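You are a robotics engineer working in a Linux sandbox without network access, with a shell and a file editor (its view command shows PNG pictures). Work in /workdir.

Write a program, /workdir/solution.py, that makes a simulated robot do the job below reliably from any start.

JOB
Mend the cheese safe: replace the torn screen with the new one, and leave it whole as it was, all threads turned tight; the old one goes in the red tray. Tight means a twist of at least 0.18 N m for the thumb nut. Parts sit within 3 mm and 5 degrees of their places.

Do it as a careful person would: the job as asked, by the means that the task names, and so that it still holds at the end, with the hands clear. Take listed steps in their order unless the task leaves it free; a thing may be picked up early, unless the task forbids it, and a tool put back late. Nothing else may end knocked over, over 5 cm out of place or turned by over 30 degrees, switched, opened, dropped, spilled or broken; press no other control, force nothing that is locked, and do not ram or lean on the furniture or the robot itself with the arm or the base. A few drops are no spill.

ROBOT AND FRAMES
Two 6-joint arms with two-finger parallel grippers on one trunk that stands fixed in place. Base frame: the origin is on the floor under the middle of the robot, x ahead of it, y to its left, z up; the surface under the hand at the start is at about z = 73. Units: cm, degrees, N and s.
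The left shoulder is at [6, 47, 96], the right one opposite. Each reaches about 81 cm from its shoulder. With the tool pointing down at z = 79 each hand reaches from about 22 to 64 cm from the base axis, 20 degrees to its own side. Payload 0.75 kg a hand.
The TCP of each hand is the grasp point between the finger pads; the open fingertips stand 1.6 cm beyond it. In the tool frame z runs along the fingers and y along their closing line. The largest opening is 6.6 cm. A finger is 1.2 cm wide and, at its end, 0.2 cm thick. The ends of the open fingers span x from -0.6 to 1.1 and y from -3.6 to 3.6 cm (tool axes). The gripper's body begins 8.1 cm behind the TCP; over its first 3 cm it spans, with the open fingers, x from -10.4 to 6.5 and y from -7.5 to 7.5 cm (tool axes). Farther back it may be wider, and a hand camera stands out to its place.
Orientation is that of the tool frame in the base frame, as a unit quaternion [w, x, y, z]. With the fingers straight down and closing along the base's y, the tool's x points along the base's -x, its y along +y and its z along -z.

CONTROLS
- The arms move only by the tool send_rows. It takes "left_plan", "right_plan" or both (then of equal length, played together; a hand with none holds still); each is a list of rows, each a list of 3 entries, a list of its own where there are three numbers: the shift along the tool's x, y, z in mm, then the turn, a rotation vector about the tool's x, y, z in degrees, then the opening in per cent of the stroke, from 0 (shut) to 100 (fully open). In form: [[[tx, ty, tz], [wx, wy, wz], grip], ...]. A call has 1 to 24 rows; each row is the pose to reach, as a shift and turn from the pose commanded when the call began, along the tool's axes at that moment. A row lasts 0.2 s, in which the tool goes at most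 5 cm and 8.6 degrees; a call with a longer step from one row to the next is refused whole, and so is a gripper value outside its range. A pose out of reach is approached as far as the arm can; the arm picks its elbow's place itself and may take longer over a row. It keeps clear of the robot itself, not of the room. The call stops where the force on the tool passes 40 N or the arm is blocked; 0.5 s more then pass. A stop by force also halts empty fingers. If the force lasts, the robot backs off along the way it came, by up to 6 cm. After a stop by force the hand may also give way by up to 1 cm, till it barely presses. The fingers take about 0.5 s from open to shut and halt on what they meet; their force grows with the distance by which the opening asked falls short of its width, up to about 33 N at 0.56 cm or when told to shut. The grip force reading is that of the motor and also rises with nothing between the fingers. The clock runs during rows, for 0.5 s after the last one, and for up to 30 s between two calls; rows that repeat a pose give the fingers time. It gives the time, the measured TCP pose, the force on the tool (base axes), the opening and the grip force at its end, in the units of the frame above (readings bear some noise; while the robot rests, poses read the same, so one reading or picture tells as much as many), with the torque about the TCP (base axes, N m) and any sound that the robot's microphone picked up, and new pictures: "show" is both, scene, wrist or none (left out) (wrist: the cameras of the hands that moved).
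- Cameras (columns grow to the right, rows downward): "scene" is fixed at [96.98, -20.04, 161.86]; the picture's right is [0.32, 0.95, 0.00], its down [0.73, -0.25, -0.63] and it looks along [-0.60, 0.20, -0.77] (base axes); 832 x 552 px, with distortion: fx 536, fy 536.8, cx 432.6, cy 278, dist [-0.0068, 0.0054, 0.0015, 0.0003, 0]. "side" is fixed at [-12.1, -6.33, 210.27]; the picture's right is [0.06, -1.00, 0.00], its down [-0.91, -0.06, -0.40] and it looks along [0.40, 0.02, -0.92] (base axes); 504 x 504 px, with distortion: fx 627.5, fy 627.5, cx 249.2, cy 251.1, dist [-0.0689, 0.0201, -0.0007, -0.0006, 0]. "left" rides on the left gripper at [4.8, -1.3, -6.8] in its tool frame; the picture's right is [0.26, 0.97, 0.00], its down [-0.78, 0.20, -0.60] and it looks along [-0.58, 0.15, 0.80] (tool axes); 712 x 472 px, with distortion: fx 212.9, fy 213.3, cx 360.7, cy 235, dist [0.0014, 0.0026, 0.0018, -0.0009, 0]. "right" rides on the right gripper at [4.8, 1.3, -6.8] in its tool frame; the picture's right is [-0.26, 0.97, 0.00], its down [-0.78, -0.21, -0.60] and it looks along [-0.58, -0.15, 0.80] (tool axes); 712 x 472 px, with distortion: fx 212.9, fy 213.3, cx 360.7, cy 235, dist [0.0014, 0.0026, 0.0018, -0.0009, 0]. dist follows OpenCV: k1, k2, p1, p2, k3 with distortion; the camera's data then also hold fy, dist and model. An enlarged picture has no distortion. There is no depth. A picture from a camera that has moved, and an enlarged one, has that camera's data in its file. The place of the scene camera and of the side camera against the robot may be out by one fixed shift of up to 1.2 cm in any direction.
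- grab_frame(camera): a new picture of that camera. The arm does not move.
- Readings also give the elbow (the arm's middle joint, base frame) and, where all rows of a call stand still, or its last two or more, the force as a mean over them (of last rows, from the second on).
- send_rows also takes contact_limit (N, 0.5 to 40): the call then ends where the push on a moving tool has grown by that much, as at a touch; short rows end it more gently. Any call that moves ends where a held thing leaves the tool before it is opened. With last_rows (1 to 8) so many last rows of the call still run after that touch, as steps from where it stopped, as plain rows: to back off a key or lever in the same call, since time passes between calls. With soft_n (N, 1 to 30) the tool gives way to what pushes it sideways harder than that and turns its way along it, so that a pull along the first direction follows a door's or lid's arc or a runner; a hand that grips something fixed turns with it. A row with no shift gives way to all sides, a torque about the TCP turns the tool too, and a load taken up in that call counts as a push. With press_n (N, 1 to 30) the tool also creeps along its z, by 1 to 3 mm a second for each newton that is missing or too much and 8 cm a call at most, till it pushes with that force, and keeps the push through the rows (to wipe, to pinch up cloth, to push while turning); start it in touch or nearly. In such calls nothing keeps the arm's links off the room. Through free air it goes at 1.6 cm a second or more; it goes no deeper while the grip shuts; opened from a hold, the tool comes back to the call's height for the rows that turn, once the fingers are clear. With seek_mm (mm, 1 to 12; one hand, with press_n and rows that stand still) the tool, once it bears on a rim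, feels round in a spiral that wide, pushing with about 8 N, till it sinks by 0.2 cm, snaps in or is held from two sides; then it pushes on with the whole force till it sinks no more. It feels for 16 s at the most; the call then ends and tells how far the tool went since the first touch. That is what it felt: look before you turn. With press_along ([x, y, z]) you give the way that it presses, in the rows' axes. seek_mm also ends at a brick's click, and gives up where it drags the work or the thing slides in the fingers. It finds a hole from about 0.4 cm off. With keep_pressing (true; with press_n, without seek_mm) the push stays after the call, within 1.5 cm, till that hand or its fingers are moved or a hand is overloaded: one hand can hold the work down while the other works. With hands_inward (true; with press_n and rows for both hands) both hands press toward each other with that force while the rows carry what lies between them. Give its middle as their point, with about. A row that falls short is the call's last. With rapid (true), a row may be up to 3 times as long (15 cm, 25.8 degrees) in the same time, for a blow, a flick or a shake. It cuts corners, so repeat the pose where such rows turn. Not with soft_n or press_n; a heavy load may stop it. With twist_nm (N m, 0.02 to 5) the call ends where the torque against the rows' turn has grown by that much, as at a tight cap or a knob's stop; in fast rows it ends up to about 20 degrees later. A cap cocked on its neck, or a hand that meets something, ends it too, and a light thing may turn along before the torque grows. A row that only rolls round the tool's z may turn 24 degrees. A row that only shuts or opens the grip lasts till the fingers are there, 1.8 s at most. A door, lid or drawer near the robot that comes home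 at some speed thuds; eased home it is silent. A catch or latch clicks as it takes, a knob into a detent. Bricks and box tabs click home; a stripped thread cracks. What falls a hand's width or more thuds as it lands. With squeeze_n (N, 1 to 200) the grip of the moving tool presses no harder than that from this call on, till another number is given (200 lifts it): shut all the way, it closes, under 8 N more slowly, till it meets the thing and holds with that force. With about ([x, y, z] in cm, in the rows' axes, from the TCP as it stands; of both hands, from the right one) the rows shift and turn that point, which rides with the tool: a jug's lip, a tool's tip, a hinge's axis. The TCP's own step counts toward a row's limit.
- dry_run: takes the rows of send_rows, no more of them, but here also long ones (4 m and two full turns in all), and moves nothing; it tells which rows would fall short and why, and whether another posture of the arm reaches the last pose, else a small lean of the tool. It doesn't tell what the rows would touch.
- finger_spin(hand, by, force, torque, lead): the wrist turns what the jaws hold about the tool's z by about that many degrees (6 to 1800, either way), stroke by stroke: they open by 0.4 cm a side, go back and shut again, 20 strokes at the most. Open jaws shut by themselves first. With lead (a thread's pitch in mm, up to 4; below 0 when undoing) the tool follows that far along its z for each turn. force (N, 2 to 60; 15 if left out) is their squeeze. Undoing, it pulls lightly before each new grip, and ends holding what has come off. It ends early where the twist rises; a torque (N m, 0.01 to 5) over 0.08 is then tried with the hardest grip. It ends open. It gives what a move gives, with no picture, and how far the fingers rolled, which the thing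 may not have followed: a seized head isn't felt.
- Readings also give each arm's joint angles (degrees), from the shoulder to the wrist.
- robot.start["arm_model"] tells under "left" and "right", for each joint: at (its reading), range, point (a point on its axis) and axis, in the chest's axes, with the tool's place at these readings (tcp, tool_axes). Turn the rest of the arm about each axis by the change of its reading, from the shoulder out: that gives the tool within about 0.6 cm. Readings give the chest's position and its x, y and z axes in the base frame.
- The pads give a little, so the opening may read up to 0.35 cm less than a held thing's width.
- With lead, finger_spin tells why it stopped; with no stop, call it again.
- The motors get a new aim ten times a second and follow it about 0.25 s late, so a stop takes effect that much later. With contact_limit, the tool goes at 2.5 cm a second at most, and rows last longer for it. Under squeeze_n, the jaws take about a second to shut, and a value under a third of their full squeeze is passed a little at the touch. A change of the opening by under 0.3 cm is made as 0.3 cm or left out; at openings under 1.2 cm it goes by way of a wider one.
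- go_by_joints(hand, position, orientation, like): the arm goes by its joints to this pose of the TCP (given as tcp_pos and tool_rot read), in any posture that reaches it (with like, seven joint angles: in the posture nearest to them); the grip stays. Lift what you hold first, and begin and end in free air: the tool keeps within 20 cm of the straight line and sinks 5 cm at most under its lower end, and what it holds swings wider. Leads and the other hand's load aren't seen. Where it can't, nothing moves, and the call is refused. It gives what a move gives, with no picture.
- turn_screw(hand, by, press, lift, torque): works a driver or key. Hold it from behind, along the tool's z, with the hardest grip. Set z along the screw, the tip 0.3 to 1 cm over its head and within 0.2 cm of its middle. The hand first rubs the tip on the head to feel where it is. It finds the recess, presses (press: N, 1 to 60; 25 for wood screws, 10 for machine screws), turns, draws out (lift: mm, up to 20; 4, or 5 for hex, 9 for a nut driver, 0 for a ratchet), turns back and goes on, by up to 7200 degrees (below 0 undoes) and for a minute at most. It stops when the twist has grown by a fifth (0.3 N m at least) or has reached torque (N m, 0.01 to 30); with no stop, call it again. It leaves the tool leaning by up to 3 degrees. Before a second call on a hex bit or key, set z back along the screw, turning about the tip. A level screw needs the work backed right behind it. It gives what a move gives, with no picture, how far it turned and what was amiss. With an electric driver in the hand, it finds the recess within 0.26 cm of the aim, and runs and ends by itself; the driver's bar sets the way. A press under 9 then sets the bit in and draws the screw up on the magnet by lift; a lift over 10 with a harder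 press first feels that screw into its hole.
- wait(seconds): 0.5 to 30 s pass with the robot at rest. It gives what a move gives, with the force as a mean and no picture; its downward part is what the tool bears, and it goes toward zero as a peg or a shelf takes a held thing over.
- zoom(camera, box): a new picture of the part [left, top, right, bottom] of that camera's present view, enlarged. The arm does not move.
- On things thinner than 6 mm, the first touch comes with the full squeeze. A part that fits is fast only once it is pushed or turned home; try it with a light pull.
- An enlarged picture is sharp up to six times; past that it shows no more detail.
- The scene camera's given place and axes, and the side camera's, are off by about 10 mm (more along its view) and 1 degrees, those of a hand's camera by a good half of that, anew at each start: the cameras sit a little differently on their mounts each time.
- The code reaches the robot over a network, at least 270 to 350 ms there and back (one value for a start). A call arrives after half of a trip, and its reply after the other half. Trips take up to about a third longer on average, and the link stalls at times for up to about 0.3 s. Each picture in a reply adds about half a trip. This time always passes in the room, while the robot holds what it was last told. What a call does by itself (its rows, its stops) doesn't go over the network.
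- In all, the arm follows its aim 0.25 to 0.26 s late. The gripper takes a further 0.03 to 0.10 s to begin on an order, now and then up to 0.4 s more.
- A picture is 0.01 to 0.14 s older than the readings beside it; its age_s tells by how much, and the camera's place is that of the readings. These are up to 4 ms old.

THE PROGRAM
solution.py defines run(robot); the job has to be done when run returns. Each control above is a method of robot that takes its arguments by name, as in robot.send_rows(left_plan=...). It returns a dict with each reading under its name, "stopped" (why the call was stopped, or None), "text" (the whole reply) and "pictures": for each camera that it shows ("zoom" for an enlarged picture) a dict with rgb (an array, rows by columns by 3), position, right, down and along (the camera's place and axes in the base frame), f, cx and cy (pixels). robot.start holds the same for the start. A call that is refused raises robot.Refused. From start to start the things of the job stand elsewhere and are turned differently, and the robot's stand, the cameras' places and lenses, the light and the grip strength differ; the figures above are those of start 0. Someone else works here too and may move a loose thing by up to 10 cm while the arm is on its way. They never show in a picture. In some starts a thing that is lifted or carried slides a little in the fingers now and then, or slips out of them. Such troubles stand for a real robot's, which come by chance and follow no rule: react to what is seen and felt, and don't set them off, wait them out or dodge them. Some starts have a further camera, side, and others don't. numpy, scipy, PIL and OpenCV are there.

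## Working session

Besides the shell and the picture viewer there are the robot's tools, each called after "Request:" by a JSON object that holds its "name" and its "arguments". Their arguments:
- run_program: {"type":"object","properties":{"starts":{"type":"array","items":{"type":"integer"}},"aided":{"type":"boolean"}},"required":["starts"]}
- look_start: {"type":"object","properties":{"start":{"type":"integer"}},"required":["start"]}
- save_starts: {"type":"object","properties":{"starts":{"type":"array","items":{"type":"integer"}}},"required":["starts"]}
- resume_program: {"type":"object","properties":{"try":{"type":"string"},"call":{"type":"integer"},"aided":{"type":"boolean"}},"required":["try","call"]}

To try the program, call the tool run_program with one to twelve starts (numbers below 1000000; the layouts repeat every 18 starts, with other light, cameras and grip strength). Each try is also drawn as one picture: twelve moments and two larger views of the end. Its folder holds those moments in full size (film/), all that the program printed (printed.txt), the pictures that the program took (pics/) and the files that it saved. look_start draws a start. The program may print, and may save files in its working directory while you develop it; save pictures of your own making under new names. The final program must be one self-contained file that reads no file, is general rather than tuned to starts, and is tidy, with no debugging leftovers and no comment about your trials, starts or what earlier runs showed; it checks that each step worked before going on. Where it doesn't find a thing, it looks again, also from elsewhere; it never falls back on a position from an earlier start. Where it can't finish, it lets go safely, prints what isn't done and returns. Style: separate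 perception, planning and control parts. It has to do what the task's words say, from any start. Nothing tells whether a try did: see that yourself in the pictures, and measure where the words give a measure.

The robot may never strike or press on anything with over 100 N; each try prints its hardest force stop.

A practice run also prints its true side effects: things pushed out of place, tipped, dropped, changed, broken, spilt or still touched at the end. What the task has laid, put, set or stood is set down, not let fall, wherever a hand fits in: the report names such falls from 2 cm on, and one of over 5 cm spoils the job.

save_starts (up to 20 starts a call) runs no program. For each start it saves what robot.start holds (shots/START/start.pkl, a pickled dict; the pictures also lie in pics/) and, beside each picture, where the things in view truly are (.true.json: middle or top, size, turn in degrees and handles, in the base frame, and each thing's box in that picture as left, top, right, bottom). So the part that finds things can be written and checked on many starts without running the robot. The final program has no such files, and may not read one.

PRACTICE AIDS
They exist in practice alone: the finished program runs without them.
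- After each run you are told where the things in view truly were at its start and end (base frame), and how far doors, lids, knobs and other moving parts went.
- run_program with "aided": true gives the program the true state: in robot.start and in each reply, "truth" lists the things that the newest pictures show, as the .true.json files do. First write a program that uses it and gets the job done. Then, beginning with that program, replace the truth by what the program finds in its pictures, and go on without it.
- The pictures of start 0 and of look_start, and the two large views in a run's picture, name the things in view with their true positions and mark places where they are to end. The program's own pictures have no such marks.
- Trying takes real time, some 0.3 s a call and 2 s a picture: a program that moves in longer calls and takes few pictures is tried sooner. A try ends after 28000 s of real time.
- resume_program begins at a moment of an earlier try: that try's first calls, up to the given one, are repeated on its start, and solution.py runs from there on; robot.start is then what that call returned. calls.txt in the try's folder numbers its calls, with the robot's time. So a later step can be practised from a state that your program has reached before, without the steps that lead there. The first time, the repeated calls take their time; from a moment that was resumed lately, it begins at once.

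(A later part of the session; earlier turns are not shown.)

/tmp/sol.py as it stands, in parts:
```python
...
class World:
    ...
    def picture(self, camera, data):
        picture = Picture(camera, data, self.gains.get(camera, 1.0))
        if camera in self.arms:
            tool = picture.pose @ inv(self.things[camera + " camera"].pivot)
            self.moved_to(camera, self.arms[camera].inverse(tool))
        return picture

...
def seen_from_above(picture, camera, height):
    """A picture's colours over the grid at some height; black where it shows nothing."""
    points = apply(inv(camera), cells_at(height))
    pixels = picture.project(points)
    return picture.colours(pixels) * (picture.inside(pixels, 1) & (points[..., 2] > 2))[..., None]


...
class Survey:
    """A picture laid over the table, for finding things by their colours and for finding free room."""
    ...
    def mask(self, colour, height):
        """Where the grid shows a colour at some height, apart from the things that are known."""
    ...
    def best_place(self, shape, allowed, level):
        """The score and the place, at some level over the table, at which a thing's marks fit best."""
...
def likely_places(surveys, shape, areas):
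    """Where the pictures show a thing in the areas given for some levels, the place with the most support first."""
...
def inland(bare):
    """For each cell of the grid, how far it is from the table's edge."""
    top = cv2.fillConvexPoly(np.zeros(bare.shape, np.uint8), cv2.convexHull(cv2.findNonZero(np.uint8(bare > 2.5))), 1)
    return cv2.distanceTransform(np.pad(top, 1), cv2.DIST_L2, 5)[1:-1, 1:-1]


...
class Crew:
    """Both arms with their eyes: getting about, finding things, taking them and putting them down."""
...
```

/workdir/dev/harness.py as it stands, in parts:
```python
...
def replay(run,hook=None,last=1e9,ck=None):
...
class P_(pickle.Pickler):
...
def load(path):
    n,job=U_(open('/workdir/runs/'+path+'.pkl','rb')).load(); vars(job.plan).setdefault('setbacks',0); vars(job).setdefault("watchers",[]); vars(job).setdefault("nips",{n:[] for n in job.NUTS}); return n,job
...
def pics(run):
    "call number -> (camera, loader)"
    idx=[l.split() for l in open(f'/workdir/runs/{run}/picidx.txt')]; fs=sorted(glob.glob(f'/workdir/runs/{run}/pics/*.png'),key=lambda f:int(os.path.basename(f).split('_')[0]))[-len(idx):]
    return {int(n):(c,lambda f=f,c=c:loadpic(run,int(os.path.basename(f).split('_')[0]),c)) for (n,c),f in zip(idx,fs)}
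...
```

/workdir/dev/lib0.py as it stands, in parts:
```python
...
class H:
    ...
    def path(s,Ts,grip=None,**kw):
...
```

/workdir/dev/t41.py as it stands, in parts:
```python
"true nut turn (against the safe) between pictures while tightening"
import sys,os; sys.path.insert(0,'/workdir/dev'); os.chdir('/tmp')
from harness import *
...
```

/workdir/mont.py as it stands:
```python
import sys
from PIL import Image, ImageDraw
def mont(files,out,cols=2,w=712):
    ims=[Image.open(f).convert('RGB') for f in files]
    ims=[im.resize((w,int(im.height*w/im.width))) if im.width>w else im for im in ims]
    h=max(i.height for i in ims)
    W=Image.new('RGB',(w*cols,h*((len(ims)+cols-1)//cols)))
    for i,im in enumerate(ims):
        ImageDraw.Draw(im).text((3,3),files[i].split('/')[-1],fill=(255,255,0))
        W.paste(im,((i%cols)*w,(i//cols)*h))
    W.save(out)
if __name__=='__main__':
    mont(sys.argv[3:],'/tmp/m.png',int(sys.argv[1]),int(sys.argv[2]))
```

```bash
cd /workdir && sed -n 195,290p src/i_job.py; grep -n "def ground" -A22 src/d_world.py; grep -n "def landed" -A16 src/d_world.py; grep -n "^NUT" -A8 src/b_shapes.py
```

```text
        world.put("room for the roof", "table", place, np.zeros(6), Shape([], ROOF.bulk, []))

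    # -------------------------------------------------------------------- loose parts

    def take(self, name, grip, goal, width):
        """Take a round part in a grip that can bring it to a goal. Returns the hand and the goal's place."""
        if self.parent(name) in OTHER:
            self.park(name)
        for _ in range(5):
            hold = tilt(self.world.pose(name)) < 20 and self.plan.upright_hold(grip, name, goal)
            if hold:
                side, yaw, lean, place = hold
                NOTE("take", name, side, yaw, lean)
                self.lift(side, name, lambda pose: unturned(pose) @ grip(yaw, lean), width)
                return side, place
            if name in self.NUTS:
                self.stand_up(name)
            elif goal != self.roof_parking:
                self.move_roof()
        raise Trouble(f"neither hand can take the {name}")

    def park(self, name):
        """Put a held thing on the bare table: upright if the hand can do that, else as it hangs."""
        world, side, shape = self.world, self.parent(name), self.world.shape(name)
        self.feel(side, name)
        for rest in (shape.rests[0], resting(shape.bulk, world.pose(name)[:3, :3])):
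            place = self.plan.parking(side, name, world.within(name, side), rest)
            if place is not None:
                self.set_down(side, name, place)
                return self.confirm(self.look(side), name)
        raise Trouble(f"there is no room on the table for the {name}")

    def stand_up(self, nut):
        """Move a nut that lies awkwardly to a handy place, turning it upright as far as one go allows."""
        side, yaw, lean, place = self.plan.righting(nut)
        NOTE("right", nut, side, yaw, lean, tilt(self.world.pose(nut)), tilt(place))
        self.lift(side, nut, lambda pose: lying_nut_grip(pose, yaw, lean), NUT_WIDTH)
        self.set_down(side, nut, place)
        self.lost[nut] = self.world.pose(nut)
        self.find_again(nut)

    # -------------------------------------------------------------------- nuts

    def height(self, nut):
        """How far a nut stands over the roof."""
        return self.world.within("safe", nut)[2, 3] - ROOF_TOP

    def begin_strokes(self, nut):
        """Bring one hand round a nut, with the other bearing on the roof so that the safe stays put."""
        world, plan = self.world, self.plan.strokes(nut)
        NOTE("plan", plan.side, plan.lean, plan.yaws[0], plan.yaws[-1])
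        helper = self.arms[OTHER[plan.side]]
        self.retire(plan.side)
        helper.open_to(0)
        self.travel(helper.side, shift(z=4) @ world.pose("safe") @ plan.helper)
        self.confirm(self.look(helper.side), "safe")
        helper.go(shift(z=0.8) @ world.pose("safe") @ plan.helper, 1.0)
        self.steady(plan)
        self.approach(plan.side, nut, lambda _: self.on_nut(nut, plan, np.median(plan.yaws)), 4.0)
        return plan

    def steady(self, plan):
        self.arms[OTHER[plan.side]].go(shift(z=-1.0) @ self.world.pose("safe") @ plan.helper, 0.3, free=False)

    def end_strokes(self, plan):
        self.arms[OTHER[plan.side]].rise(3, 0.8, free=False)
        self.retire(OTHER[plan.side])

    def on_nut(self, nut, plan, yaw):
        return shift(*self.world.pose(nut)[:3, 3]) @ nut_grip(yaw, plan.lean, self.height(nut))

    def swing(self, nut, plan, last):
        """Let go of a nut and go round it with open fingers, then see where it stands."""
        arm, pace, middle = self.arms[plan.side], 8 if plan.lean else 20, np.median(plan.yaws)
        first = middle + wrap(heading(arm.pose[:3, 1]) - 90 - middle)
        arm.open_to(4.0)
        yaws = np.linspace(first, last, int(abs(last - first) / pace) + 2)[1:]
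        arm.send(arm.commands_for([self.on_nut(nut, plan, yaw) for yaw in yaws], 1.2 * pace), rapid=True, show="wrist")
        self.world.belief.loosen(nut, (0.01, 0.01, 0.1, 0, 0, 0))
        self.confirm(self.world.picture(plan.side, arm.reply["pictures"][plan.side]), nut)
        arm.settle(self.on_nut(nut, plan, last), 0.25, 0.25, 3)

    def homeward(self, nut, home):
        """A small shift that steers a nut, and with it the safe, back towards its place."""
        stray = (home - self.world.pose(nut)[:3, 3]) * (1, 1, 0)
        return stray * 0.45 / max(norm(stray), 0.45)

    def stroke(self, nut, plan, first, last, home, press=0.0, **guard):
        """Take hold of a nut and turn it along its thread."""
        arm, pace = self.arms[plan.side], 8 if plan.lean else 20
        self.swing(nut, plan, first)
        stray = self.homeward(nut, home) - press * UP
        poses = [shift(*stray * min(1, 3 * share) + UP * PITCH * share * (last - first) / 360)
                 @ self.on_nut(nut, plan, first + share * (last - first))
                 for share in np.linspace(0, 1, int(abs(last - first) / pace) + 2)[1:]]
        commands = [arm.command] + arm.commands_for(poses, 1.2 * pace)
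181:    def ground(self, point, without):
182-        """The height over the table of the top of whatever lies under a point."""
183-        tops = [0.0]
184-        for name, thing in self.things.items():
185-            if thing.shape.solids and without not in (name, self.root(name)) and thing.parent not in self.arms:
186-                pose = self.within("table", name)
187-                line = apply(inv(pose), [(*point[:2], 40), (*point[:2], -5)])
188-                tops += [apply(pose, solid.corners)[:, 2].max() for solid in thing.shape.bulk
189-                         if solid.hides(line[0], line[1:])[0]]
190-        return max(tops)
191-
192-    def landed(self, place, name):
193-        """A thing's place, lifted on to anything low that lies there."""
194-        step = self.ground(place[:3, 3], name) - place[2, 3]
195-        return shift(z=step * (abs(step) < 3.2)) @ place
196-
197-    def picture(self, camera, data):
198-        picture = Picture(camera, data, self.gains.get(camera, 1.0))
199-        if camera in self.arms:
200-            tool = picture.pose @ inv(self.things[camera + " camera"].pivot)
201-            self.moved_to(camera, self.arms[camera].inverse(tool))
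202-        return picture
203-
192:    def landed(self, place, name):
193-        """A thing's place, lifted on to anything low that lies there."""
194-        step = self.ground(place[:3, 3], name) - place[2, 3]
195-        return shift(z=step * (abs(step) < 3.2)) @ place
196-
197-    def picture(self, camera, data):
198-        picture = Picture(camera, data, self.gains.get(camera, 1.0))
199-        if camera in self.arms:
200-            tool = picture.pose @ inv(self.things[camera + " camera"].pivot)
201-            self.moved_to(camera, self.arms[camera].inverse(tool))
202-        return picture
203-
204-    def balance(self, picture):
205-        """Set a camera's white balance by the white roof on the safe."""
206-        points = ring(2, ROOF_TOP) + ring(4, ROOF_TOP) + ring(6, ROOF_TOP, 8)
207-        pixels = picture.project(apply(self.within(picture.camera + " camera", "safe"), points))
208-        samples = picture.rgb[tuple(pixels[picture.inside(pixels)].round().astype(int).T[::-1])]
125:NUT_WIDTH, NUT_MIDDLE, PITCH, THREAD = 2.6, 1.1, 0.1, 0.6
126:NUT = Shape([turned([(1.22, 0.55), (1.3, 0.62), (1.3, 1.53), (1.22, 1.6)], "brass"),
127-             turned([(0.68, 0), (0.68, 0.6)], "brass"), turned([(0.31, 1.59), (0.31, 1.6)], "hollow")],
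128-            [box(span(1.2), span(1.2), (0, 1.6))],
129-            marks("brass", 1, [(0, 0, 1.2), *ring(0.5, 1.2, 1)]) + marks("brass", -1, ring(2.8, 1.2, 2)))
130:NUT = NUT._replace(rests=[resting(NUT.solids, rot_z(turn) @ rot([0, slant, 0])) for slant, turns in
131-                          ((0, 1), (180, 1), (90, 8), (44, 8)) for turn in range(0, 45 * turns, 45)])
132-
133-KNOB_WIDTH, KNOB_MIDDLE = 2.7, 3.1
134-ROOF = Shape([box(span(9.6), span(9.6), (0, 1), "white"), box(span(9.6), span(9.6), (0.99, 1), "white"),
135-              turned([(1.1, 2.2), (1.35, 2.45), (1.35, 3.7), (1.1, 4.0)], "blue"), turned([(1.1, 1), (0.9, 2.3)])],
136-             [box(span(9.6), span(9.6), (0, 1)), box(span(1.25), span(1.25), (1, 4))],
137-             marks("blue", 0.5, [(0, 0, 3)]) + marks("pale", 0.5, ring(5, 1) + ring(8.4, 1))
138-             + marks("pale", -0.3, ring(11, 1)) + marks("blue", -0.6, ring(5, 1)))
```

```bash
cd /workdir && python mont.py 2 800 runs/041_start230/pics/533_scene.png runs/041_start230/pics/534_right.png runs/041_start230/pics/535_left.png runs/041_start230/pics/536_side.png
```

```text
(no output)
```

View /tmp/m.png

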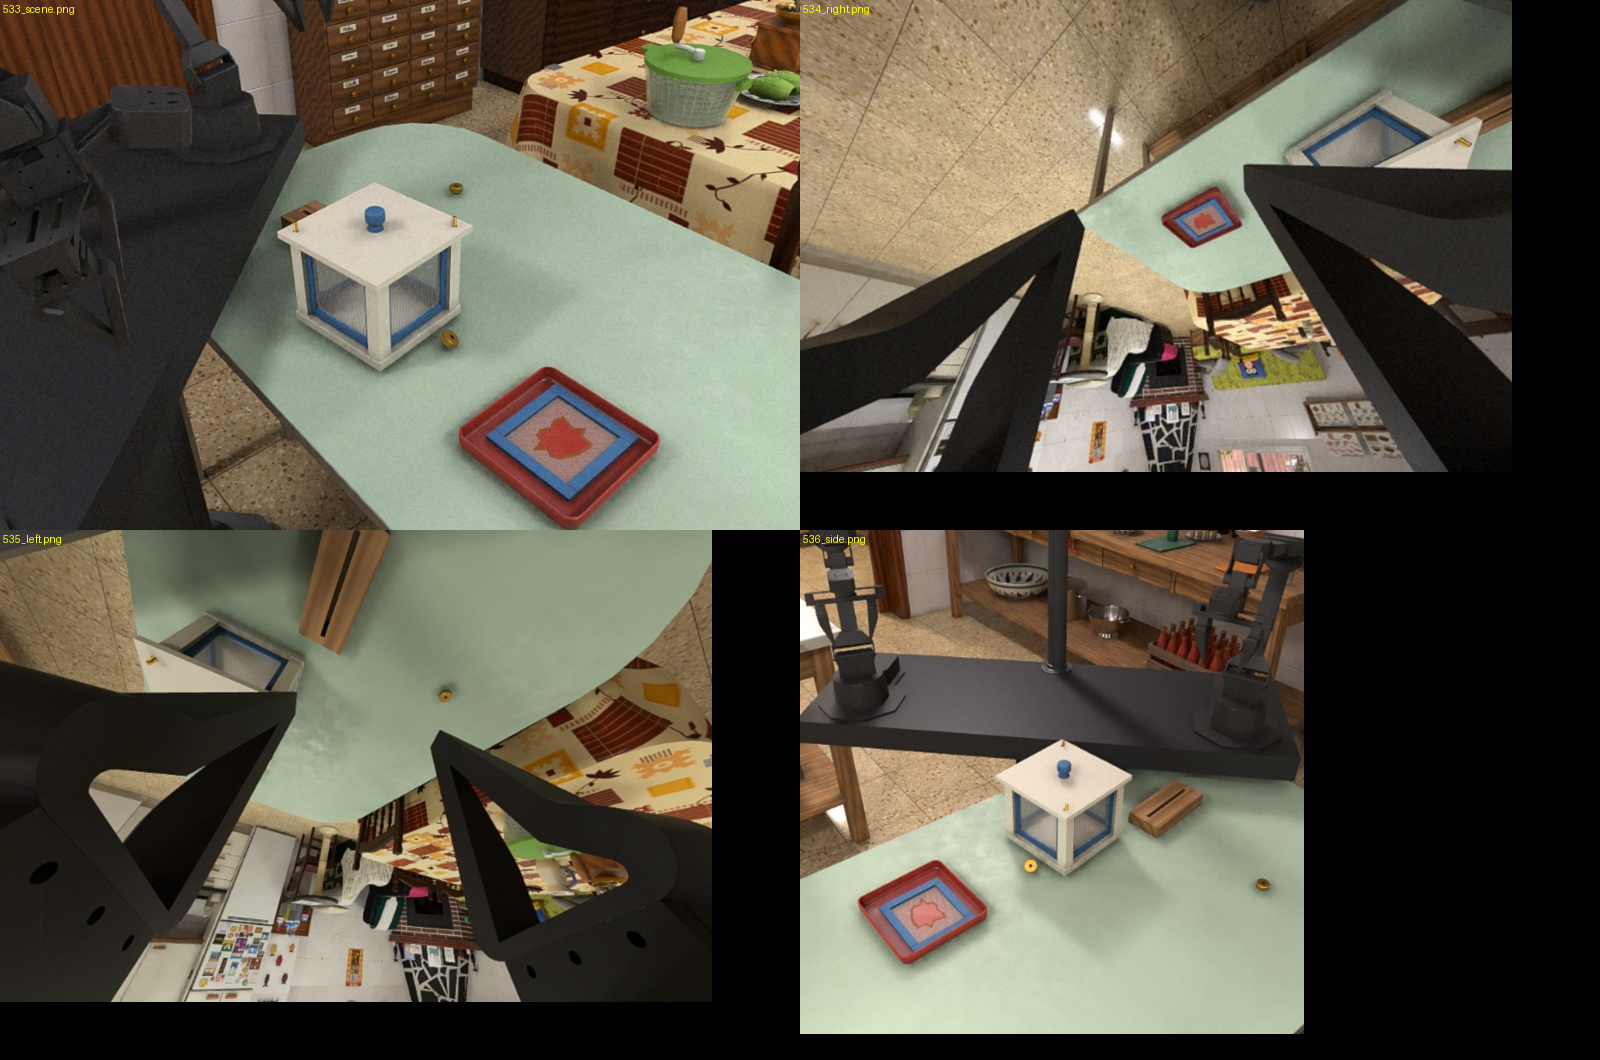

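```bash
cd /workdir && python mont.py 3 530 runs/041_start230/dbg_049*.jpg runs/041_start230/dbg_050*.jpg runs/041_start230/dbg_051*.jpg runs/041_start230/dbg_052*.jpg
```

```text
(no output)
```

View /tmp/m.png

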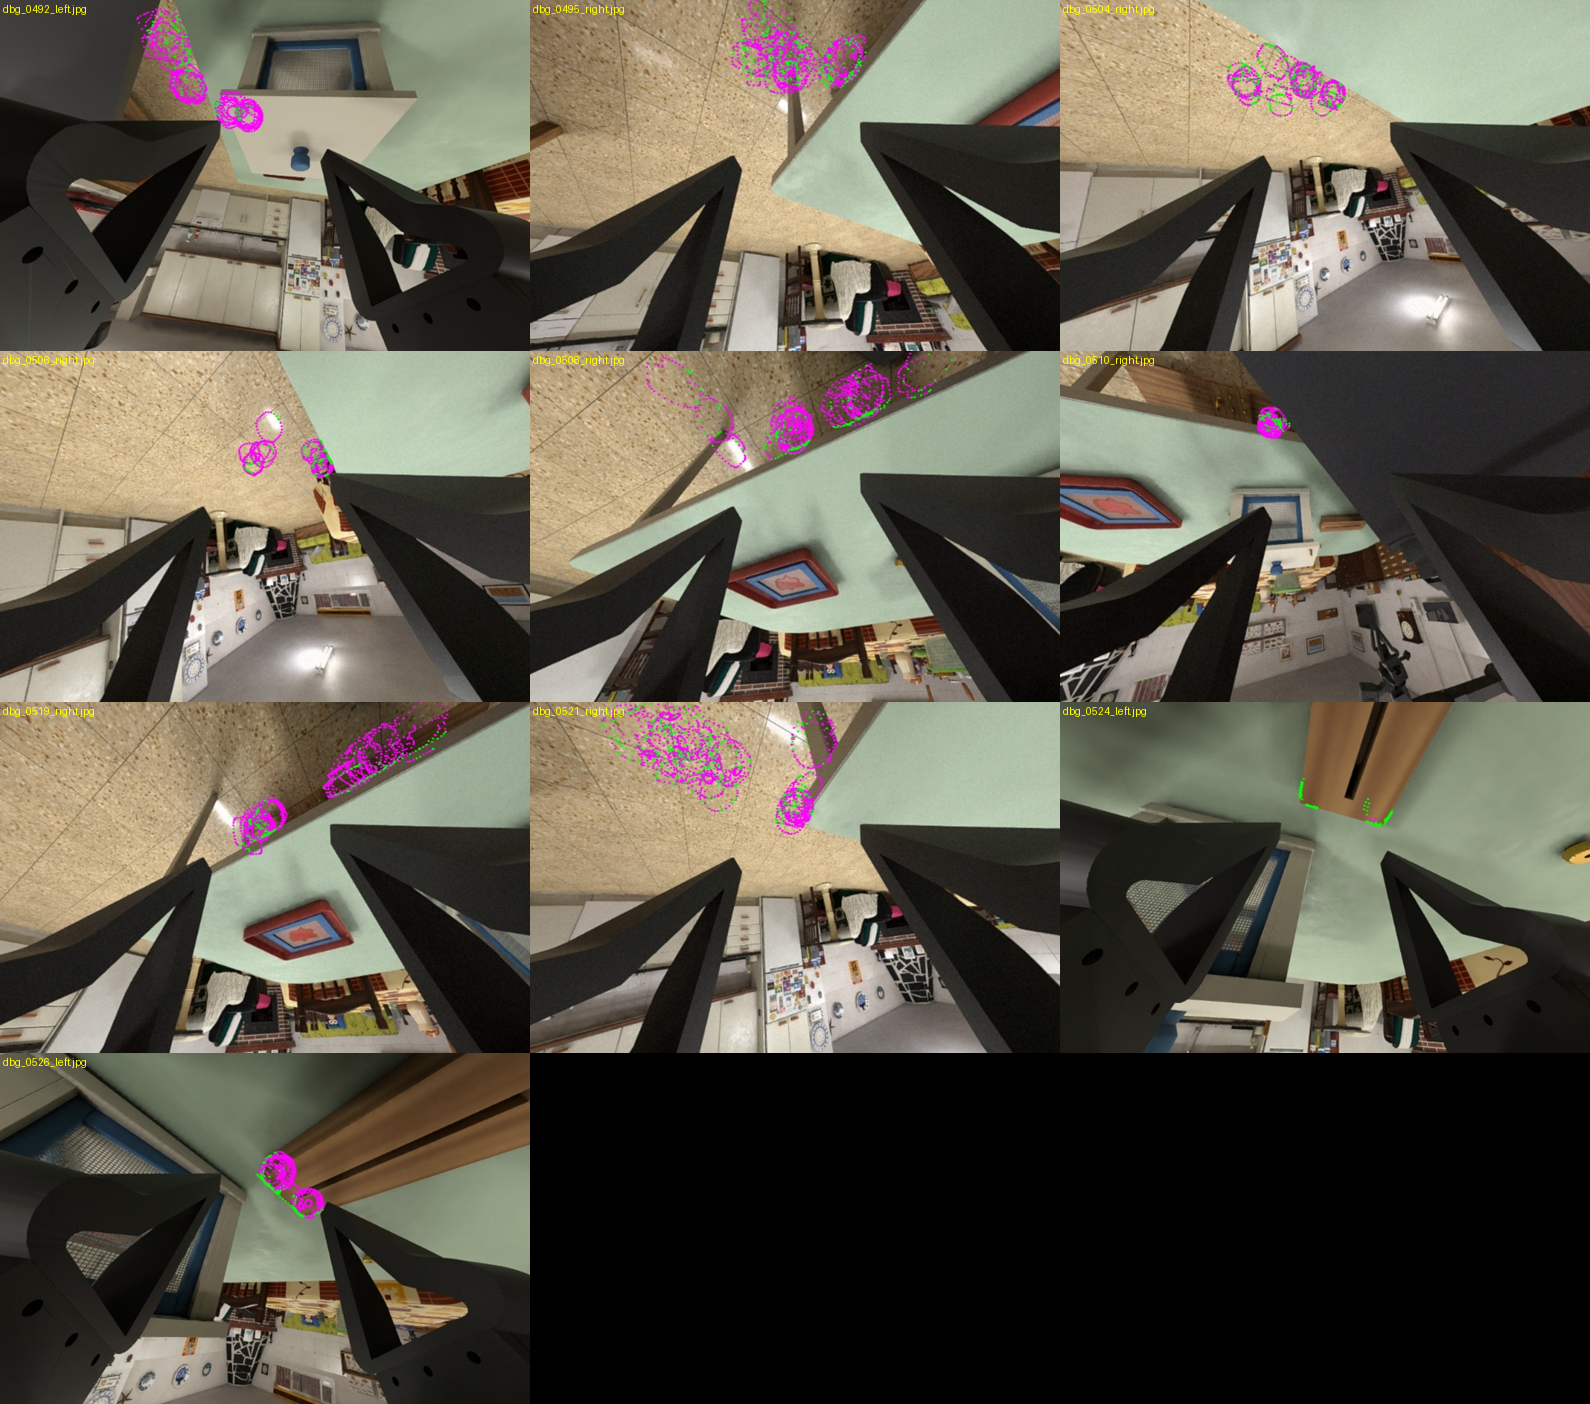

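```bash
cd /workdir && cat src/f_plan.py
```

```text
# ======================================================================== planning

class Bulk:
    """Placed solids, merged for quick distance tests."""

    def __init__(self, placed):
        pairs = [(pose, solid) for pose, solids in placed for solid in solids]
        self.points = np.vstack([apply(pose, solid.wire) for pose, solid in pairs]).astype(np.float32)
        most = max(len(solid.planes) for _, solid in pairs)
        self.planes = np.stack([np.resize(solid.planes, (most, 4)) @ inv(pose) for pose, solid in pairs], 1)

    def distance(self, pose, points):
        """A lower bound on the distance to points that are given in a frame at `pose`."""
        planes = (self.planes @ pose).astype(np.float32)
        return float((planes[..., :3] @ points.T + planes[..., 3:]).max(0).min())

    def gap(self, pose, other):
        """How far this bulk, put at `pose`, stays from another."""
        return min(other.distance(pose, self.points), self.distance(inv(pose), other.points))


def upright_grip(height, deep, yaw, lean):
    """A hand's pose on an upright part: the pads at `height`, the fingertips `deep` below that."""
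    aside, corner = 0.2 + abs(lean) / 400, 0.78 if lean > 0 else -0.23
    reach = (deep - (corner - aside) * np.sin(np.radians(lean))) / np.cos(np.radians(lean))
    return frame(pointing(yaw, lean), (0, 0, height)) @ shift(-aside, 0, reach - FINGER_END)


def nut_grip(yaw, lean, raised=0.0):
    return upright_grip(NUT_MIDDLE, 0.7 + np.clip(raised, 0, 0.3), yaw, lean)


def lying_nut_grip(nut, yaw, lean):
    """A hand's pose on a nut, however that lies."""
    return shift(*apply(nut, (0, 0, NUT_MIDDLE))) @ upright_grip(0, 0.6 if tilt(nut) < 135 else 0.35, yaw, lean)


def knob_grip(yaw, lean):
    return upright_grip(KNOB_MIDDLE, 1.1, yaw, lean)


def bar_grip(along, lean, roll):
    """A hand's pose on a screen's top bar."""
    return frame(pointing(90, lean) @ rot_z(roll), (0, along, SCREEN_TALL - 0.75)) @ shift(z=1.25 - FINGER_END)


SIDE_GRIPS = [frame(rot([90 * way, 0, 0]), (0, 0, SCREEN_TALL / 2)) @ shift(z=SCREEN_HALF - SCREEN_TALL)
              @ bar_grip(0, 0, roll) for way in (-1, 1) for roll in (0, 180)]


# How a part is felt into place: the two ends that have to enter, how far they are swept across and along the line
# between them, how far the first is drawn in along that line, how much higher the second is held meanwhile, and how
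# far off in x and y an end may seem that truly is in. A nut's two ends are as good as one.
Fitting = namedtuple("Fitting", "ends across along inset rake slack")
NUT_FITTING = Fitting(np.array([(0, y, 0) for y in span(0.01)]), 0.27, 0.27, 0, 0, (0.45, 0.45))
ROOF_FITTING = Fitting(np.array([(*stud[:2, 3], 0) for stud in STUDS]), 0.28, 0.28, 0, 1.1, (0.7, 0.7))
SCREEN_FITTING = Fitting(np.array([(0, y, 0) for y in span(SCREEN_HALF)]), 0.35, 0, 0.22, 1.1, (0.33, 0.55))


def with_ends(fitting, offsets):
    """The pose that shifts a part's two ends by the given offsets."""
    half = fitting.ends[0]
    return frame(rot(np.degrees(np.cross(half, offsets[0] - offsets[1])) / (2 * half @ half)), np.mean(offsets, 0))


def sweep(fitting, lead, entered, height, count):
    """Row by row, the offsets of a part's ends while the leading end, or after it the other, is swept at a height.

    The sweeps begin at another side each time, and grow wider when many have been needed.
    """
    along = fitting.ends[lead] / norm(fitting.ends[lead])
    across, rows = np.cross(along, UP), np.minimum(np.arange(1, 23), 20)[:, None]
    swell = np.minimum(1, 1.2 * np.sin(rows * np.pi / 20))
    x, y = np.clip(count / 12 + 0.6, 1, 1.6) * swell * [wave(0.8 * rows + 2.1 * count) for wave in (np.sin, np.cos)]
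    if entered:
        both = (0.6 * fitting.along * y + 0.8 * fitting.inset * np.minimum(1, 2 * swell)) * along
        ends = [both - 0.6 * UP, both + 1.15 * fitting.across * x * across + height * UP]
    else:
        both = fitting.across * x * across + (fitting.along * y - fitting.inset) * along + height * UP
        ends = [both, both + fitting.rake * UP]
    return np.roll(np.stack(ends, 1), lead, 1)


def raised(pose, *heights):
    return [shift(z=height) @ pose for height in heights]


def longest_run(flags):
    """The slice of the longest run of true values."""
    edges = np.flatnonzero(np.diff(np.r_[0, flags, 0].astype(int))).reshape(-1, 2)
    return slice(*max(edges, key=np.ptp, default=(0, 0)))


Strokes = namedtuple("Strokes", "side lean yaws helper")
# Where a screen stands: the poses that it may have, its lift, what is around it, and the reach that is to be spared.
Stand = namedtuple("Stand", "poses lift around spare")


class Planner:
    """Chooses grips, places and routes that the arms can reach without meeting anything."""
    REACH, LIFT = 59.3, 3.6

    def __init__(self, world):
        self.world = world
        self.bare, self.setbacks = None, 0

    def bearing(self, side, point):
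        return heading(point - self.world.arms[side].shoulder)

    def by_distance(self, point):
        """The arms, the nearer one first."""
        return sorted(self.world.arms, key=lambda side: norm(point - self.world.arms[side].shoulder))

    def posture(self, side, pose, spare=0.0):
        """The joint angles for a pose, or None where the arm cannot take it well, with some reach to spare."""
        arm = self.world.arms[side]
        if not 22 < arm.stretch(pose) < self.REACH - spare:
            return None
        joints = arm.posture(pose)
        within = (joints > arm.limits[:, 0] + 8) & (joints < arm.limits[:, 1] - 8)
        return joints if within.all() and joints[4] > 18 and abs(joints[3]) < 100 else None

    def reaches(self, side, poses, spare=0.0):
        """Whether an arm can go through the poses without turning its wrist round."""
        postures = []
        for pose in poses:
            postures.append(self.posture(side, pose, spare))
            if postures[-1] is None or abs(postures[-1] - postures[0]).max() > 120:
                return False
        return True

    def body(self, side):
        """A hand with what it holds, in its tool frame."""
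        world = self.world
        return Bulk([(world.within(side, name), world.shape(name).bulk) for name in [side, *world.held(side)]])

    def room(self, side, without=()):
        """All that a hand must keep clear of."""
        world = self.world
        names = {*world.things, *world.arms} - {side, *world.held(side), *without}
        return Bulk([(np.eye(4), [ROBOT_BEAM])] + [(world.pose(name), world.shape(name).bulk) for name in names])

    def fits(self, side, poses, body, room, margin):
        return self.reaches(side, poses) and all(body.gap(pose, room) > margin for pose in poses)

    # -------------------------------------------------------------------- routes and views

    def overhead(self, side, pose, height):
        """A pose raised to some height, and drawn in towards the shoulder as far as that takes."""
        inward = rot_z(self.bearing(side, pose[:3, 3])) @ (-1, 0, 0)
        pose = shift(z=max(height - pose[2, 3], 0)) @ pose
        for _ in range(20):
            if self.world.arms[side].stretch(pose) < self.REACH - 0.5:
                break
            pose = shift(*inward) @ pose
        return pose

    def swung(self, side, pose, spare, most):
        """A pose, swung about the pads' closing line as far as it takes to bring it within reach."""
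        poses = (pose @ PADS @ frame(rot([0, way * angle, 0])) @ inv(PADS) for angle in range(most) for way in (-1, 1))
        return next((each for each in poses if self.world.arms[side].stretch(each) < self.REACH - spare), pose)

    def joint_path(self, side, stops):
        arm = self.world.arms[side]
        path = []
        for a, b in zip(stops, stops[1:]):
            first, last = arm.inverse(a), arm.inverse(b)
            count = int(max(abs(last - first).max() / 6, norm(b[:3, 3] - a[:3, 3]) / 3)) + 1
            path += [arm.forward(joints) for joints in np.linspace(first, last, count + 1)[1:]]
        return path

    def route(self, side, target, margin=3.0):
        """Poses from where a hand is to `target`: directly if that is clear, else by a detour, or None."""
        start, body, room = self.world.pose(side), self.body(side), self.room(side)
        arm, ends = self.world.arms[side], [(pose[:3, 3], body.gap(pose, room)) for pose in (start, target)]

        def shortfall(pose):
            wanted = min(margin, *(gap - 0.2 + 0.15 * norm(pose[:3, 3] - point) for point, gap in ends))
            return (wanted - body.gap(pose, room)) / max(wanted, 0.3)

        out, back = (self.overhead(side, pose @ shift(z=-9), 0) for pose in (start, target))
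        detours = [[], [back], [out], [out, back]]
        for height in (97, 102, 107, 112, 117):
            up, over = self.overhead(side, start, height), self.overhead(side, target, height)
            detours += [[up], [over], [up, over]]
        detours += [[first, self.rest(side), last] for first, last in product((out, up), (back, over))]
        tried = []
        for detour in detours:
            if not all(arm.manages(stop, arm.posture(stop) - (0, 0, 0, 0, 4, 0)) for stop in detour):
                continue
            path = self.joint_path(side, [start, *detour, target])
            tried.append((max(map(shortfall, path)), path))
            if tried[-1][0] <= 0:
                break
        worst, path = min(tried, key=lambda entry: entry[0])
        return path if worst < 0.55 else None

    def way_out(self, side):
        """The nearest pose above a hand that is well clear of everything."""
        pose, body, room = self.world.pose(side), self.body(side), self.room(side)
        ways = [self.overhead(side, self.swung(side, way, 0.5, 25), 0) for way in raised(pose, *range(0, 17, 2))]
        return next((way for way in ways if body.gap(way, room) > 2), ways[2])

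    def rest(self, side, swing=0):
        """A pose out of the other arm's way, from which the hand's camera overlooks the table."""
        shoulder = self.world.arms[side].shoulder
        way = (swing - 25) * np.sign(shoulder[1])
        return frame(pointing(way, 15), shoulder + rot_z(way) @ (24, 0, 14))

    def view(self, side, target, distance, bearings=None, leans=range(10, 61, 5), rolls=(0,)):
        """The route to the first clear pose that points the hand at `target`, or None."""
        body, room = self.body(side), self.room(side)
        for bearing, lean, roll in product(bearings or [self.bearing(side, target)], leans, rolls):
            pose = frame(pointing(bearing, lean) @ rot_z(roll), target) @ shift(z=-distance)
            path = self.fits(side, [pose], body, room, 2.5) and self.route(side, pose)
            if path:
                return path
        return None

    # -------------------------------------------------------------------- nuts and roof

    def strokes(self, nut):
        """Which hand turns a nut, how it leans, through which headings, and where the other holds the roof."""
        best = max((self.strokes_by(side, nut) for side in OTHER), key=lambda plan: len(plan.yaws) - plan.lean / 8)
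        if len(best.yaws) < 6:
            raise Trouble(f"neither hand has room to turn {nut}")
        return best

    def strokes_by(self, side, nut):
        place, body = shift(*self.world.pose(nut)[:3, 3]), Bulk([(np.eye(4), hand(4.0).bulk)])
        safe, room = Bulk([(self.world.pose("safe"), ROOFED_SAFE.bulk)]), self.room(side, (nut, "safe", *OTHER))

        def clear(pose):
            return self.reaches(side, raised(pose, 0, 1)) and body.gap(pose, safe) > 0.3 and body.gap(pose, room) > 1.5

        yaws = self.bearing(side, place[:3, 3]) + np.arange(-150, 151, 4)
        sweeps = {lean: yaws[longest_run([clear(place @ nut_grip(yaw, lean)) for yaw in yaws])]
                  for lean in range(0, 43, 6)}
        lean = max(sweeps, key=lambda lean: len(sweeps[lean]) - lean / 6)
        yaws, best = sweeps[lean], Strokes(side, lean, [], None)
        for helper in self.steadying(OTHER[side], place[:3, 3]):
            other = Bulk([(helper, hand(0.0).bulk)])
            free = yaws[longest_run([body.gap(place @ nut_grip(yaw, lean), other) > 2.2 for yaw in yaws])]
            if len(free) > 1.1 * len(best.yaws):
                best = Strokes(side, lean, free, inv(self.world.pose("safe")) @ helper)
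            if len(best.yaws) >= 0.9 * len(yaws):
                break
        return best

    def steadying(self, side, away_from):
        """Poses in which shut fingers touch the roof, those far from a point first."""
        body, room = Bulk([(np.eye(4), hand(0.0).bulk)]), self.room(side, OTHER)
        points = sorted(apply(self.world.pose("safe"), ring(6.8, ROOF_TOP)), key=lambda point: -norm(point - away_from))
        for point, lean, swing in product(points[:11], (45, 58, 30), (0, -30, 30)):
            pose = frame(pointing(self.bearing(side, point) + swing, lean), point) @ shift(-0.78, 0, -FINGER_END)
            if self.reaches(side, raised(pose, -1, 4)) and body.gap(shift(z=0.8) @ pose, room) > 0.7:
                yield pose

    def upright_hold(self, grip, name, goal, without=()):
        """An arm, its grip's yaw and lean for lifting a round part, and the place that `goal` finds for that grip.

        Returns None if there is no such grip.
        """
        place, body = self.world.pose(name), Bulk([(np.eye(4), hand(4.5).bulk)])
        rooms = {side: self.room(side, (name, self.world.root(name), "table", *OTHER, *without)) for side in OTHER}
        swings = [*np.roll((0, -25, 25), self.setbacks), -50, 50, -75, 75]
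        for spare, lean, side, swing in product((3, 1.5, 0), range(0, 43, 6), self.by_distance(place[:3, 3]), swings):
            yaw = self.bearing(side, place[:3, 3]) + swing
            poses = raised(unturned(place) @ grip(yaw, lean), 0, self.LIFT)
            if self.reaches(side, poses, spare) and self.fits(side, poses, body, rooms[side], 1.5):
                found = goal(side, inv(place) @ poses[0], spare)
                if found is not None:
                    return side, yaw, lean, found
        return None

    def righting(self, nut):
        """How to take up a nut that lies awkwardly and leave it handy, as near upright as one turn of the hand can.

        Returns an arm, its grip's yaw and lean, and the place.
        """
        pose, body, options = self.world.pose(nut), Bulk([(np.eye(4), hand(3.8).bulk)]), []
        if 20 < tilt(pose) < 160:
            ways = [(heading(pose[:3, 2]), tilt(pose)), (heading(pose[:3, 2]) + 180, -tilt(pose))]
        else:
            ways = list(product(range(0, 360, 20), (180, -180) if tilt(pose) > 90 else (0,)))
        for side in OTHER:
            room = self.room(side, (nut, *OTHER))
            for (yaw, slant), lean in product(ways, range(-30, 49, 6)):
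                taking, last = lying_nut_grip(pose, yaw, lean), np.clip(lean + slant, -30, 48)
                if self.fits(side, raised(taking, 0, self.LIFT), body, room, 0):
                    cost = max(abs(slant + lean - last), 10) + (abs(lean) + abs(last)) / 30
                    options.append((cost - 3 * min(body.gap(shift(z=1) @ taking, room), 1), side, yaw, lean, last))
        for _, side, yaw, lean, last in sorted(options)[:30]:
            rest = resting(NUT.solids, rot([0, lean - last, 0]) @ rot_z(-yaw) @ pose[:3, :3])
            place = self.parking(side, nut, inv(pose) @ lying_nut_grip(pose, yaw, lean), rest)
            if place is not None:
                return side, yaw, lean, place
        raise Trouble(f"neither hand can take the {nut}")

    def setting(self, side, grip, places, lift, without, spare):
        """The first of some places at which a hand can put down what it holds by `grip`."""
        body, room = Bulk([(np.eye(4), hand(4.5).bulk)]), self.room(side, (*without, OTHER[side]))
        return next((place for place in places if self.reaches(side, raised(place @ grip, lift), spare)
                     and self.fits(side, raised(place @ grip, 0, lift), body, room, 0.25)), None)

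    def spots(self, side, facing, half):
        """Places on the bare table for a square of some half width: first those handy, inland and near the safe."""
        offsets = GRID - self.world.arms[side].shoulder[:2]
        bearings, reach = np.degrees(np.arctan2(offsets[..., 1], offsets[..., 0])), norm(offsets, axis=-1)
        merit = np.minimum(inland(self.bare), 14) / 4 - norm(GRID - self.world.pose("safe")[:2, 3], axis=-1) / 10
        merit -= abs(reach - 44) / 12 + np.maximum(reach - 55, 0) / 2
        bare, spots = np.pad(self.bare, 20), []
        for yaw in range(0, 360, 15):
            cells = np.round(apply(frame(rot_z(yaw)), ring(half, 0, 6) + ring(half / 2, 0))[:, :2] + 20).astype(int)
            free = np.min([bare[x:x + len(GRID), y:y + GRID.shape[1]] for x, y in cells], 0)
            swing = wrap(yaw + facing - bearings)
            score = merit + np.minimum(free, 5) - abs(swing) / 50
            usable = (free > 1.9) & (abs(swing) < 80) & (reach < 75)
            spots += [(score[x, y], *GRID[x, y], yaw) for x, y in np.argwhere(usable) if x % 2 == y % 2 == 0]
        return [frame(rot_z(yaw), (x, y, 0)) for _, x, y, yaw in sorted(spots, reverse=True)]

    def parking(self, side, name, grip, rest=np.eye(4)):
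        """A place on the bare table for a thing that is held by `grip`, or None. A wide thing may overhang a little."""
        half = extent(self.world.shape(name))[0]
        body = Bulk([(rest, self.world.shape(name).bulk), (rest @ grip, hand(4.5).bulk)])
        room = self.room(side, (name, "table", OTHER[side]))
        if body.points[:, 2].min() < -0.3:
            return None
        for share, margin in ((1, 3), (0.8, 2.5), (0.65, 1.8)):
            for spot in self.spots(side, heading((rest @ grip)[:3, 1]) - 90, share * half):
                place = self.world.pose("table") @ spot
                if self.reaches(side, raised(place @ rest @ grip, 0, 8)) and body.gap(place, room) > margin:
                    return place @ rest
        return None

    # -------------------------------------------------------------------- screens

    def screen_hold(self, side, stands):
        """The plainest grip on a screen's top bar with which an arm can lift it out of each of some stands, or None."""
        body, found = Bulk([(np.eye(4), hand(2.5).bulk)]), []
        grips = product(np.arange(-4, 4.1, 1), range(-60, 61, 5), (0, 180))
        for cost, *way in sorted((4 * abs(along) + abs(lean), along, lean, roll) for along, lean, roll in grips):
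            if found and cost > found[0][0]:
                break
            grip = bar_grip(*way)
            poses = [self.pose_in(side, stand, grip, body) for stand in stands]
            if all(pose is not None for pose in poses):
                twist = max(abs(self.posture(side, pose @ grip)[5]) for pose in poses)
                found = sorted(found + [(cost + twist / 12, grip)], key=lambda entry: entry[0])
        return found[0][1] if found else None

    def pose_in(self, side, stand, grip, body):
        """The first of a stand's poses that an arm manages with a screen in some grip."""
        return next((pose for pose in stand.poses if self.reaches(side, raised(pose @ grip, stand.lift, 0), stand.spare)
                     and body.gap(pose @ grip, stand.around) > 0.5), None)

    def slot_stand(self, slot, turns=(0,), short=0.0, spare=0.0):
        """One of the safe's slots as a stand, in which the screen is held `short` of its seat."""
        safe, others = self.world.pose("safe"), ("safe", "torn screen", "new screen", *OTHER)
        screens = [part for other in range(4) if other != slot for part in moved(SCREEN.bulk, SLOTS[other])]
        around = Bulk([(safe, SAFE_FRAME + screens)] + [(self.world.pose(name), self.world.shape(name).bulk)
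                                                        for name in self.world.things if name not in others])
        poses = [safe @ SLOTS[slot] @ frame(rot_z(turn), (0, 0, short)) for turn in turns]
        return Stand(poses, SCREEN_LIFT - short, around, spare)

    def entry_stands(self, slot):
        """Ways of putting a screen into a slot, the easiest first."""
        for short, spare in ((0, 2.7), (0, 1.5), (0.7, 2.7), (0, 0.5), (0.7, 0.5), (1.4, 1.5), (1.4, 0), (2.5, 0)):
            yield self.slot_stand(slot, (0, 180), short, spare)

    def entry_hold(self, slot, name, sides):
        """An arm and a grip that can put a screen into a slot, and take it from the holder if it stands there."""
        pose = self.world.pose(name)
        for stand, side in product(self.entry_stands(slot), sides):
            holder = [Stand([pose], 3, self.room(side, (name, OTHER[side])), 0)] * (self.world.root(name) == "holder")
            grip = self.screen_hold(side, holder + [stand])
            if grip is not None:
                return side, grip
        raise Trouble("neither hand can bring the new screen to the safe")

    def entry(self, slot, side, grip):
        """The pose on the safe down to which an arm can slide a screen that it holds by `grip`, or None."""
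        body = Bulk([(np.eye(4), hand(2.5).bulk)])
        if grip[2, 3] > SCREEN_TALL - 2:
            for stand in self.entry_stands(slot):
                pose = self.pose_in(side, stand._replace(spare=stand.spare - 0.4), grip, body)
                if pose is not None:
                    return inv(self.world.pose("safe")) @ pose
        return None

    def handover(self, giver, grip, grips):
        """A screen's pose between the hands, and the one of some grips in which the other hand takes it there."""
        taker, body = OTHER[giver], Bulk([(np.eye(4), hand(4.0).bulk)])
        loaded, room = self.body(giver), self.room(giver, OTHER)
        grips = [each for each in grips if body.gap(each, Bulk([(grip, hand(4.0).bulk)])) > 2]
        turns = [way * turn for turn in (45, 30, 60, 90, 135, 120, 150, 0, 180) for way in (1, -1)]
        for pitch, x, y, z, turn, yaw in product((0, 40, -40, 90, -90), (36, 42, 30), (0, -6, 6), (105, 109), turns,
                                                 (0, 180)):
            screen = frame(rot([0, pitch, 0]) @ rot_z(yaw) @ rot([turn, 0, 0]), (x, y, z)) @ shift(z=-SCREEN_TALL / 2)
            if self.fits(giver, [screen @ grip, screen @ grip @ shift(z=-5)], loaded, room, 3):
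                for each in grips:
                    taking = screen @ each
                    if (self.fits(taker, [taking, taking @ shift(z=-7)], body, room, 3)
                            and abs(self.posture(taker, taking)[5]) < 100):
                        return screen, each
        raise Trouble("the hands cannot pass the screen to each other")

    def laying(self, side, grip):
        """How a hand that holds a screen by its side lays it in the tray, or None if it cannot.

        Returns the poses that bring the screen's far edge in and stand it on the tray's floor, and those in which
        the open hand lets the near edge down on its lower finger and draws that finger out.
        """
        tray, body = self.world.pose("tray"), Bulk([(np.eye(4), hand(4.0).bulk)])
        room, length = self.room(side, ("tray", "table", OTHER[side])), 2 * SCREEN_HALF
        askew = min((inv(plain) @ grip for plain in SIDE_GRIPS), key=lambda pose: norm(turn_of(pose)))
        if norm(askew[:3, 3]) > 3:
            return None
        facing = self.bearing(side, tray[:3, 3]) - heading(tray[:3, 0])
        ways = sorted(range(0, 360, 90), key=lambda way: abs(wrap(way - facing)))
        far = (0, 0, length - 2 + FINGER_END)
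        for share, way, slope, roll in product((1, 0.6, 0.2), ways, (55, 50, 60, 45, 65), (90, -90)):
            hinge = tray @ frame(rot_z(way)) @ shift(TRAY_INSIDE - 0.6, 0, TRAY_FLOOR)

            def leaning(angle, gap):
                edge = hinge @ frame(rot([0, angle, 0])) @ shift(-length) @ frame(rot([0, -angle, 0]))
                return edge @ frame(pointing(0, 90 - slope)) @ shift(-gap / 2, 0, 2 - FINGER_END) @ frame(rot_z(roll))

            def backed(pose, back, up):
                return shift(*hinge[:3, :3] @ (-back, 0, up)) @ pose

            standing = leaning(slope, SCREEN_THICK) @ frame(rot(share * turn_of(askew)), far)
            standing = standing @ shift(*-apply(inv(askew), far))
            entry = [backed(standing, *step) for step in ((1.5, 5), (1.5, 0.8), (0, 0.6), (0, -0.1))]
            lowest = np.degrees(np.arcsin((0.4 + 2 * np.sin(np.radians(slope))) / length))
            path = [leaning(angle, 4.0) for angle in np.linspace(slope - 7, lowest, 14)]
            path += [backed(path[-1], 0.25 * step, 0.04 * step) for step in range(1, 7)]
            path += [path[-1] @ shift(z=-depth) for depth in (0.5, 1.5, 3, 5, 7)]
            if self.fits(side, entry + path[::4], body, room, 2):
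                return entry, path
        return None
```

```bash
cd /workdir && cat > dev/t60.py <<'E'
"candidates for a lost nut in the surveys of a run"
import sys,os; sys.path.insert(0,'/workdir/dev'); os.makedirs('/tmp/ov',exist_ok=True); os.chdir('/tmp/ov')
from harness import *
import harness; harness.SAVE[0]=False
run,ckn,name=sys.argv[1],sys.argv[2],sys.argv[3]; calls=[int(a) for a in sys.argv[4:]]
n,job=load(f'{run}/ck_{ckn}'); P=pics(run)
W=replay(run,last=calls[0]-1,ck=ckn); job.world=job.plan.world=W
W.put(name,'table',Crew.AWAY,np.zeros(6))
S=[Survey(W,W.picture(P[c][0],P[c][1]())) for c in calls]
top=inland(job.plan.bare)>0
for s in S:
    for tag,area in (('all',AHEAD),('top',top)):
        sc,pl=s.best_place(NUT,area,0); print(s.picture.camera,tag,round(sc,2),pl[:2,3])
    m=s.mask('brass',1.2); cv2.imwrite(f'mask_{s.picture.camera}.png',cv2.resize(np.uint8(np.dstack([m*255,m*255,top*90+m*160])),None,fx=5,fy=5,interpolation=0))
    cv2.imwrite(f'above_{s.picture.camera}.png',cv2.resize(np.uint8(seen_from_above(s.picture,s.camera,s.height+1.2))[...,::-1],None,fx=5,fy=5,interpolation=0))
print([p[:3,3] for p in likely_places(S,NUT,{0:top})])
pickle.dump(0,open('/tmp/x','wb'))
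with open('/tmp/job230.pkl','wb') as f: P_(f).dump((n,job))
E
python dev/build.py >/dev/null 2>&1; python dev/t60.py 041_start230 9 "second nut" 485 486 487 488; python mont.py 2 800 /tmp/ov/above_scene.png /tmp/ov/mask_scene.png /tmp/ov/above_side.png /tmp/ov/mask_side.png; grep -n "brass" src/c_picture.py; cat dev/core.py | head -30
```

```text
scene all 0.95 [51.  3.]
scene top 0.95 [51.  3.]
right all 0.88 [99. 32.]
right top 0.75 [98. 32.]
left all 0.89 [99. 70.]
left top 0.55 [49. 48.]
side all 0.98 [51.  3.]
side top 0.98 [51.  3.]
[array([51.,  3.,  0.]), array([98., 32.,  0.]), array([49., 48.,  0.])]
8:def is_brass(rgb):
33:COLOURS = {"blue": is_blue, "brass": is_brass, "red": is_red, "wood": is_wood, "white": is_white,
83:EDGE_BLUR = {"red": 0.1, "wood": 0.1, "brass": 0.035}  # for things with rounded or knurled edges
132:        if name == "brass":
import glob,pickle,json,sys,os
TRACE=lambda *a:None
SEEN=lambda *a:None
NOTE=lambda *a:None
for _f in sorted(glob.glob('/workdir/src/[a-z]_*.py')): exec(compile(open(_f).read(),_f,'exec'),globals())
np.set_printoptions(precision=2,suppress=True,linewidth=200)
def get(th,n): return [t for t in th if t['name']==n]
def truth(s):
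    th={}
    for f in glob.glob(f'/workdir/shots/{s}/pics/*.true.json'):
        for t in json.load(open(f))['things']:
            th[(t['name'],tuple(t.get('centre',t.get('top'))))]=t
    return list(th.values())
def safe_frame(t): return frame(rot_z(t['yaw']+90),[t['centre'][0],t['centre'][1],73])
def rpose(r,h):
    q=r[h+'_tool_rot']; return frame(Rotation.from_quat([q[1],q[2],q[3],q[0]]).as_matrix(),r[h+'_tcp_pos'])
def draw(pic,pts,good=None,k=1,im=None):
    if im is None: im=cv2.resize(pic.rgb,None,fx=k,fy=k,interpolation=cv2.INTER_CUBIC)
    for j,p in enumerate(pic.project(pts)):
        if abs(p).max()<5000: cv2.circle(im,tuple(int(round(v*16)) for v in (p+.5)*k-.5),13,(0,255,0) if good is None or good[j] else (255,0,255),-1,cv2.LINE_AA,4)
    return im
def sheet(ims,cols,out='/tmp/m.png'):
    h=max(i.shape[0] for i in ims); w=max(i.shape[1] for i in ims); W=np.zeros((h*((len(ims)+cols-1)//cols),w*cols,3),np.uint8)
    for i,im in enumerate(ims): W[(i//cols)*h:(i//cols)*h+im.shape[0],(i%cols)*w:(i%cols)*w+im.shape[1]]=im
    cv2.imwrite(out,W[...,::-1])

def loadpic(run,n,cam):
    d=json.load(open(f'/workdir/runs/{run}/pics/{n:03d}_{cam}.json')); d['rgb']=cv2.imread(f'/workdir/runs/{run}/pics/{n:03d}_{cam}.png')[...,::-1].copy(); return d
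```

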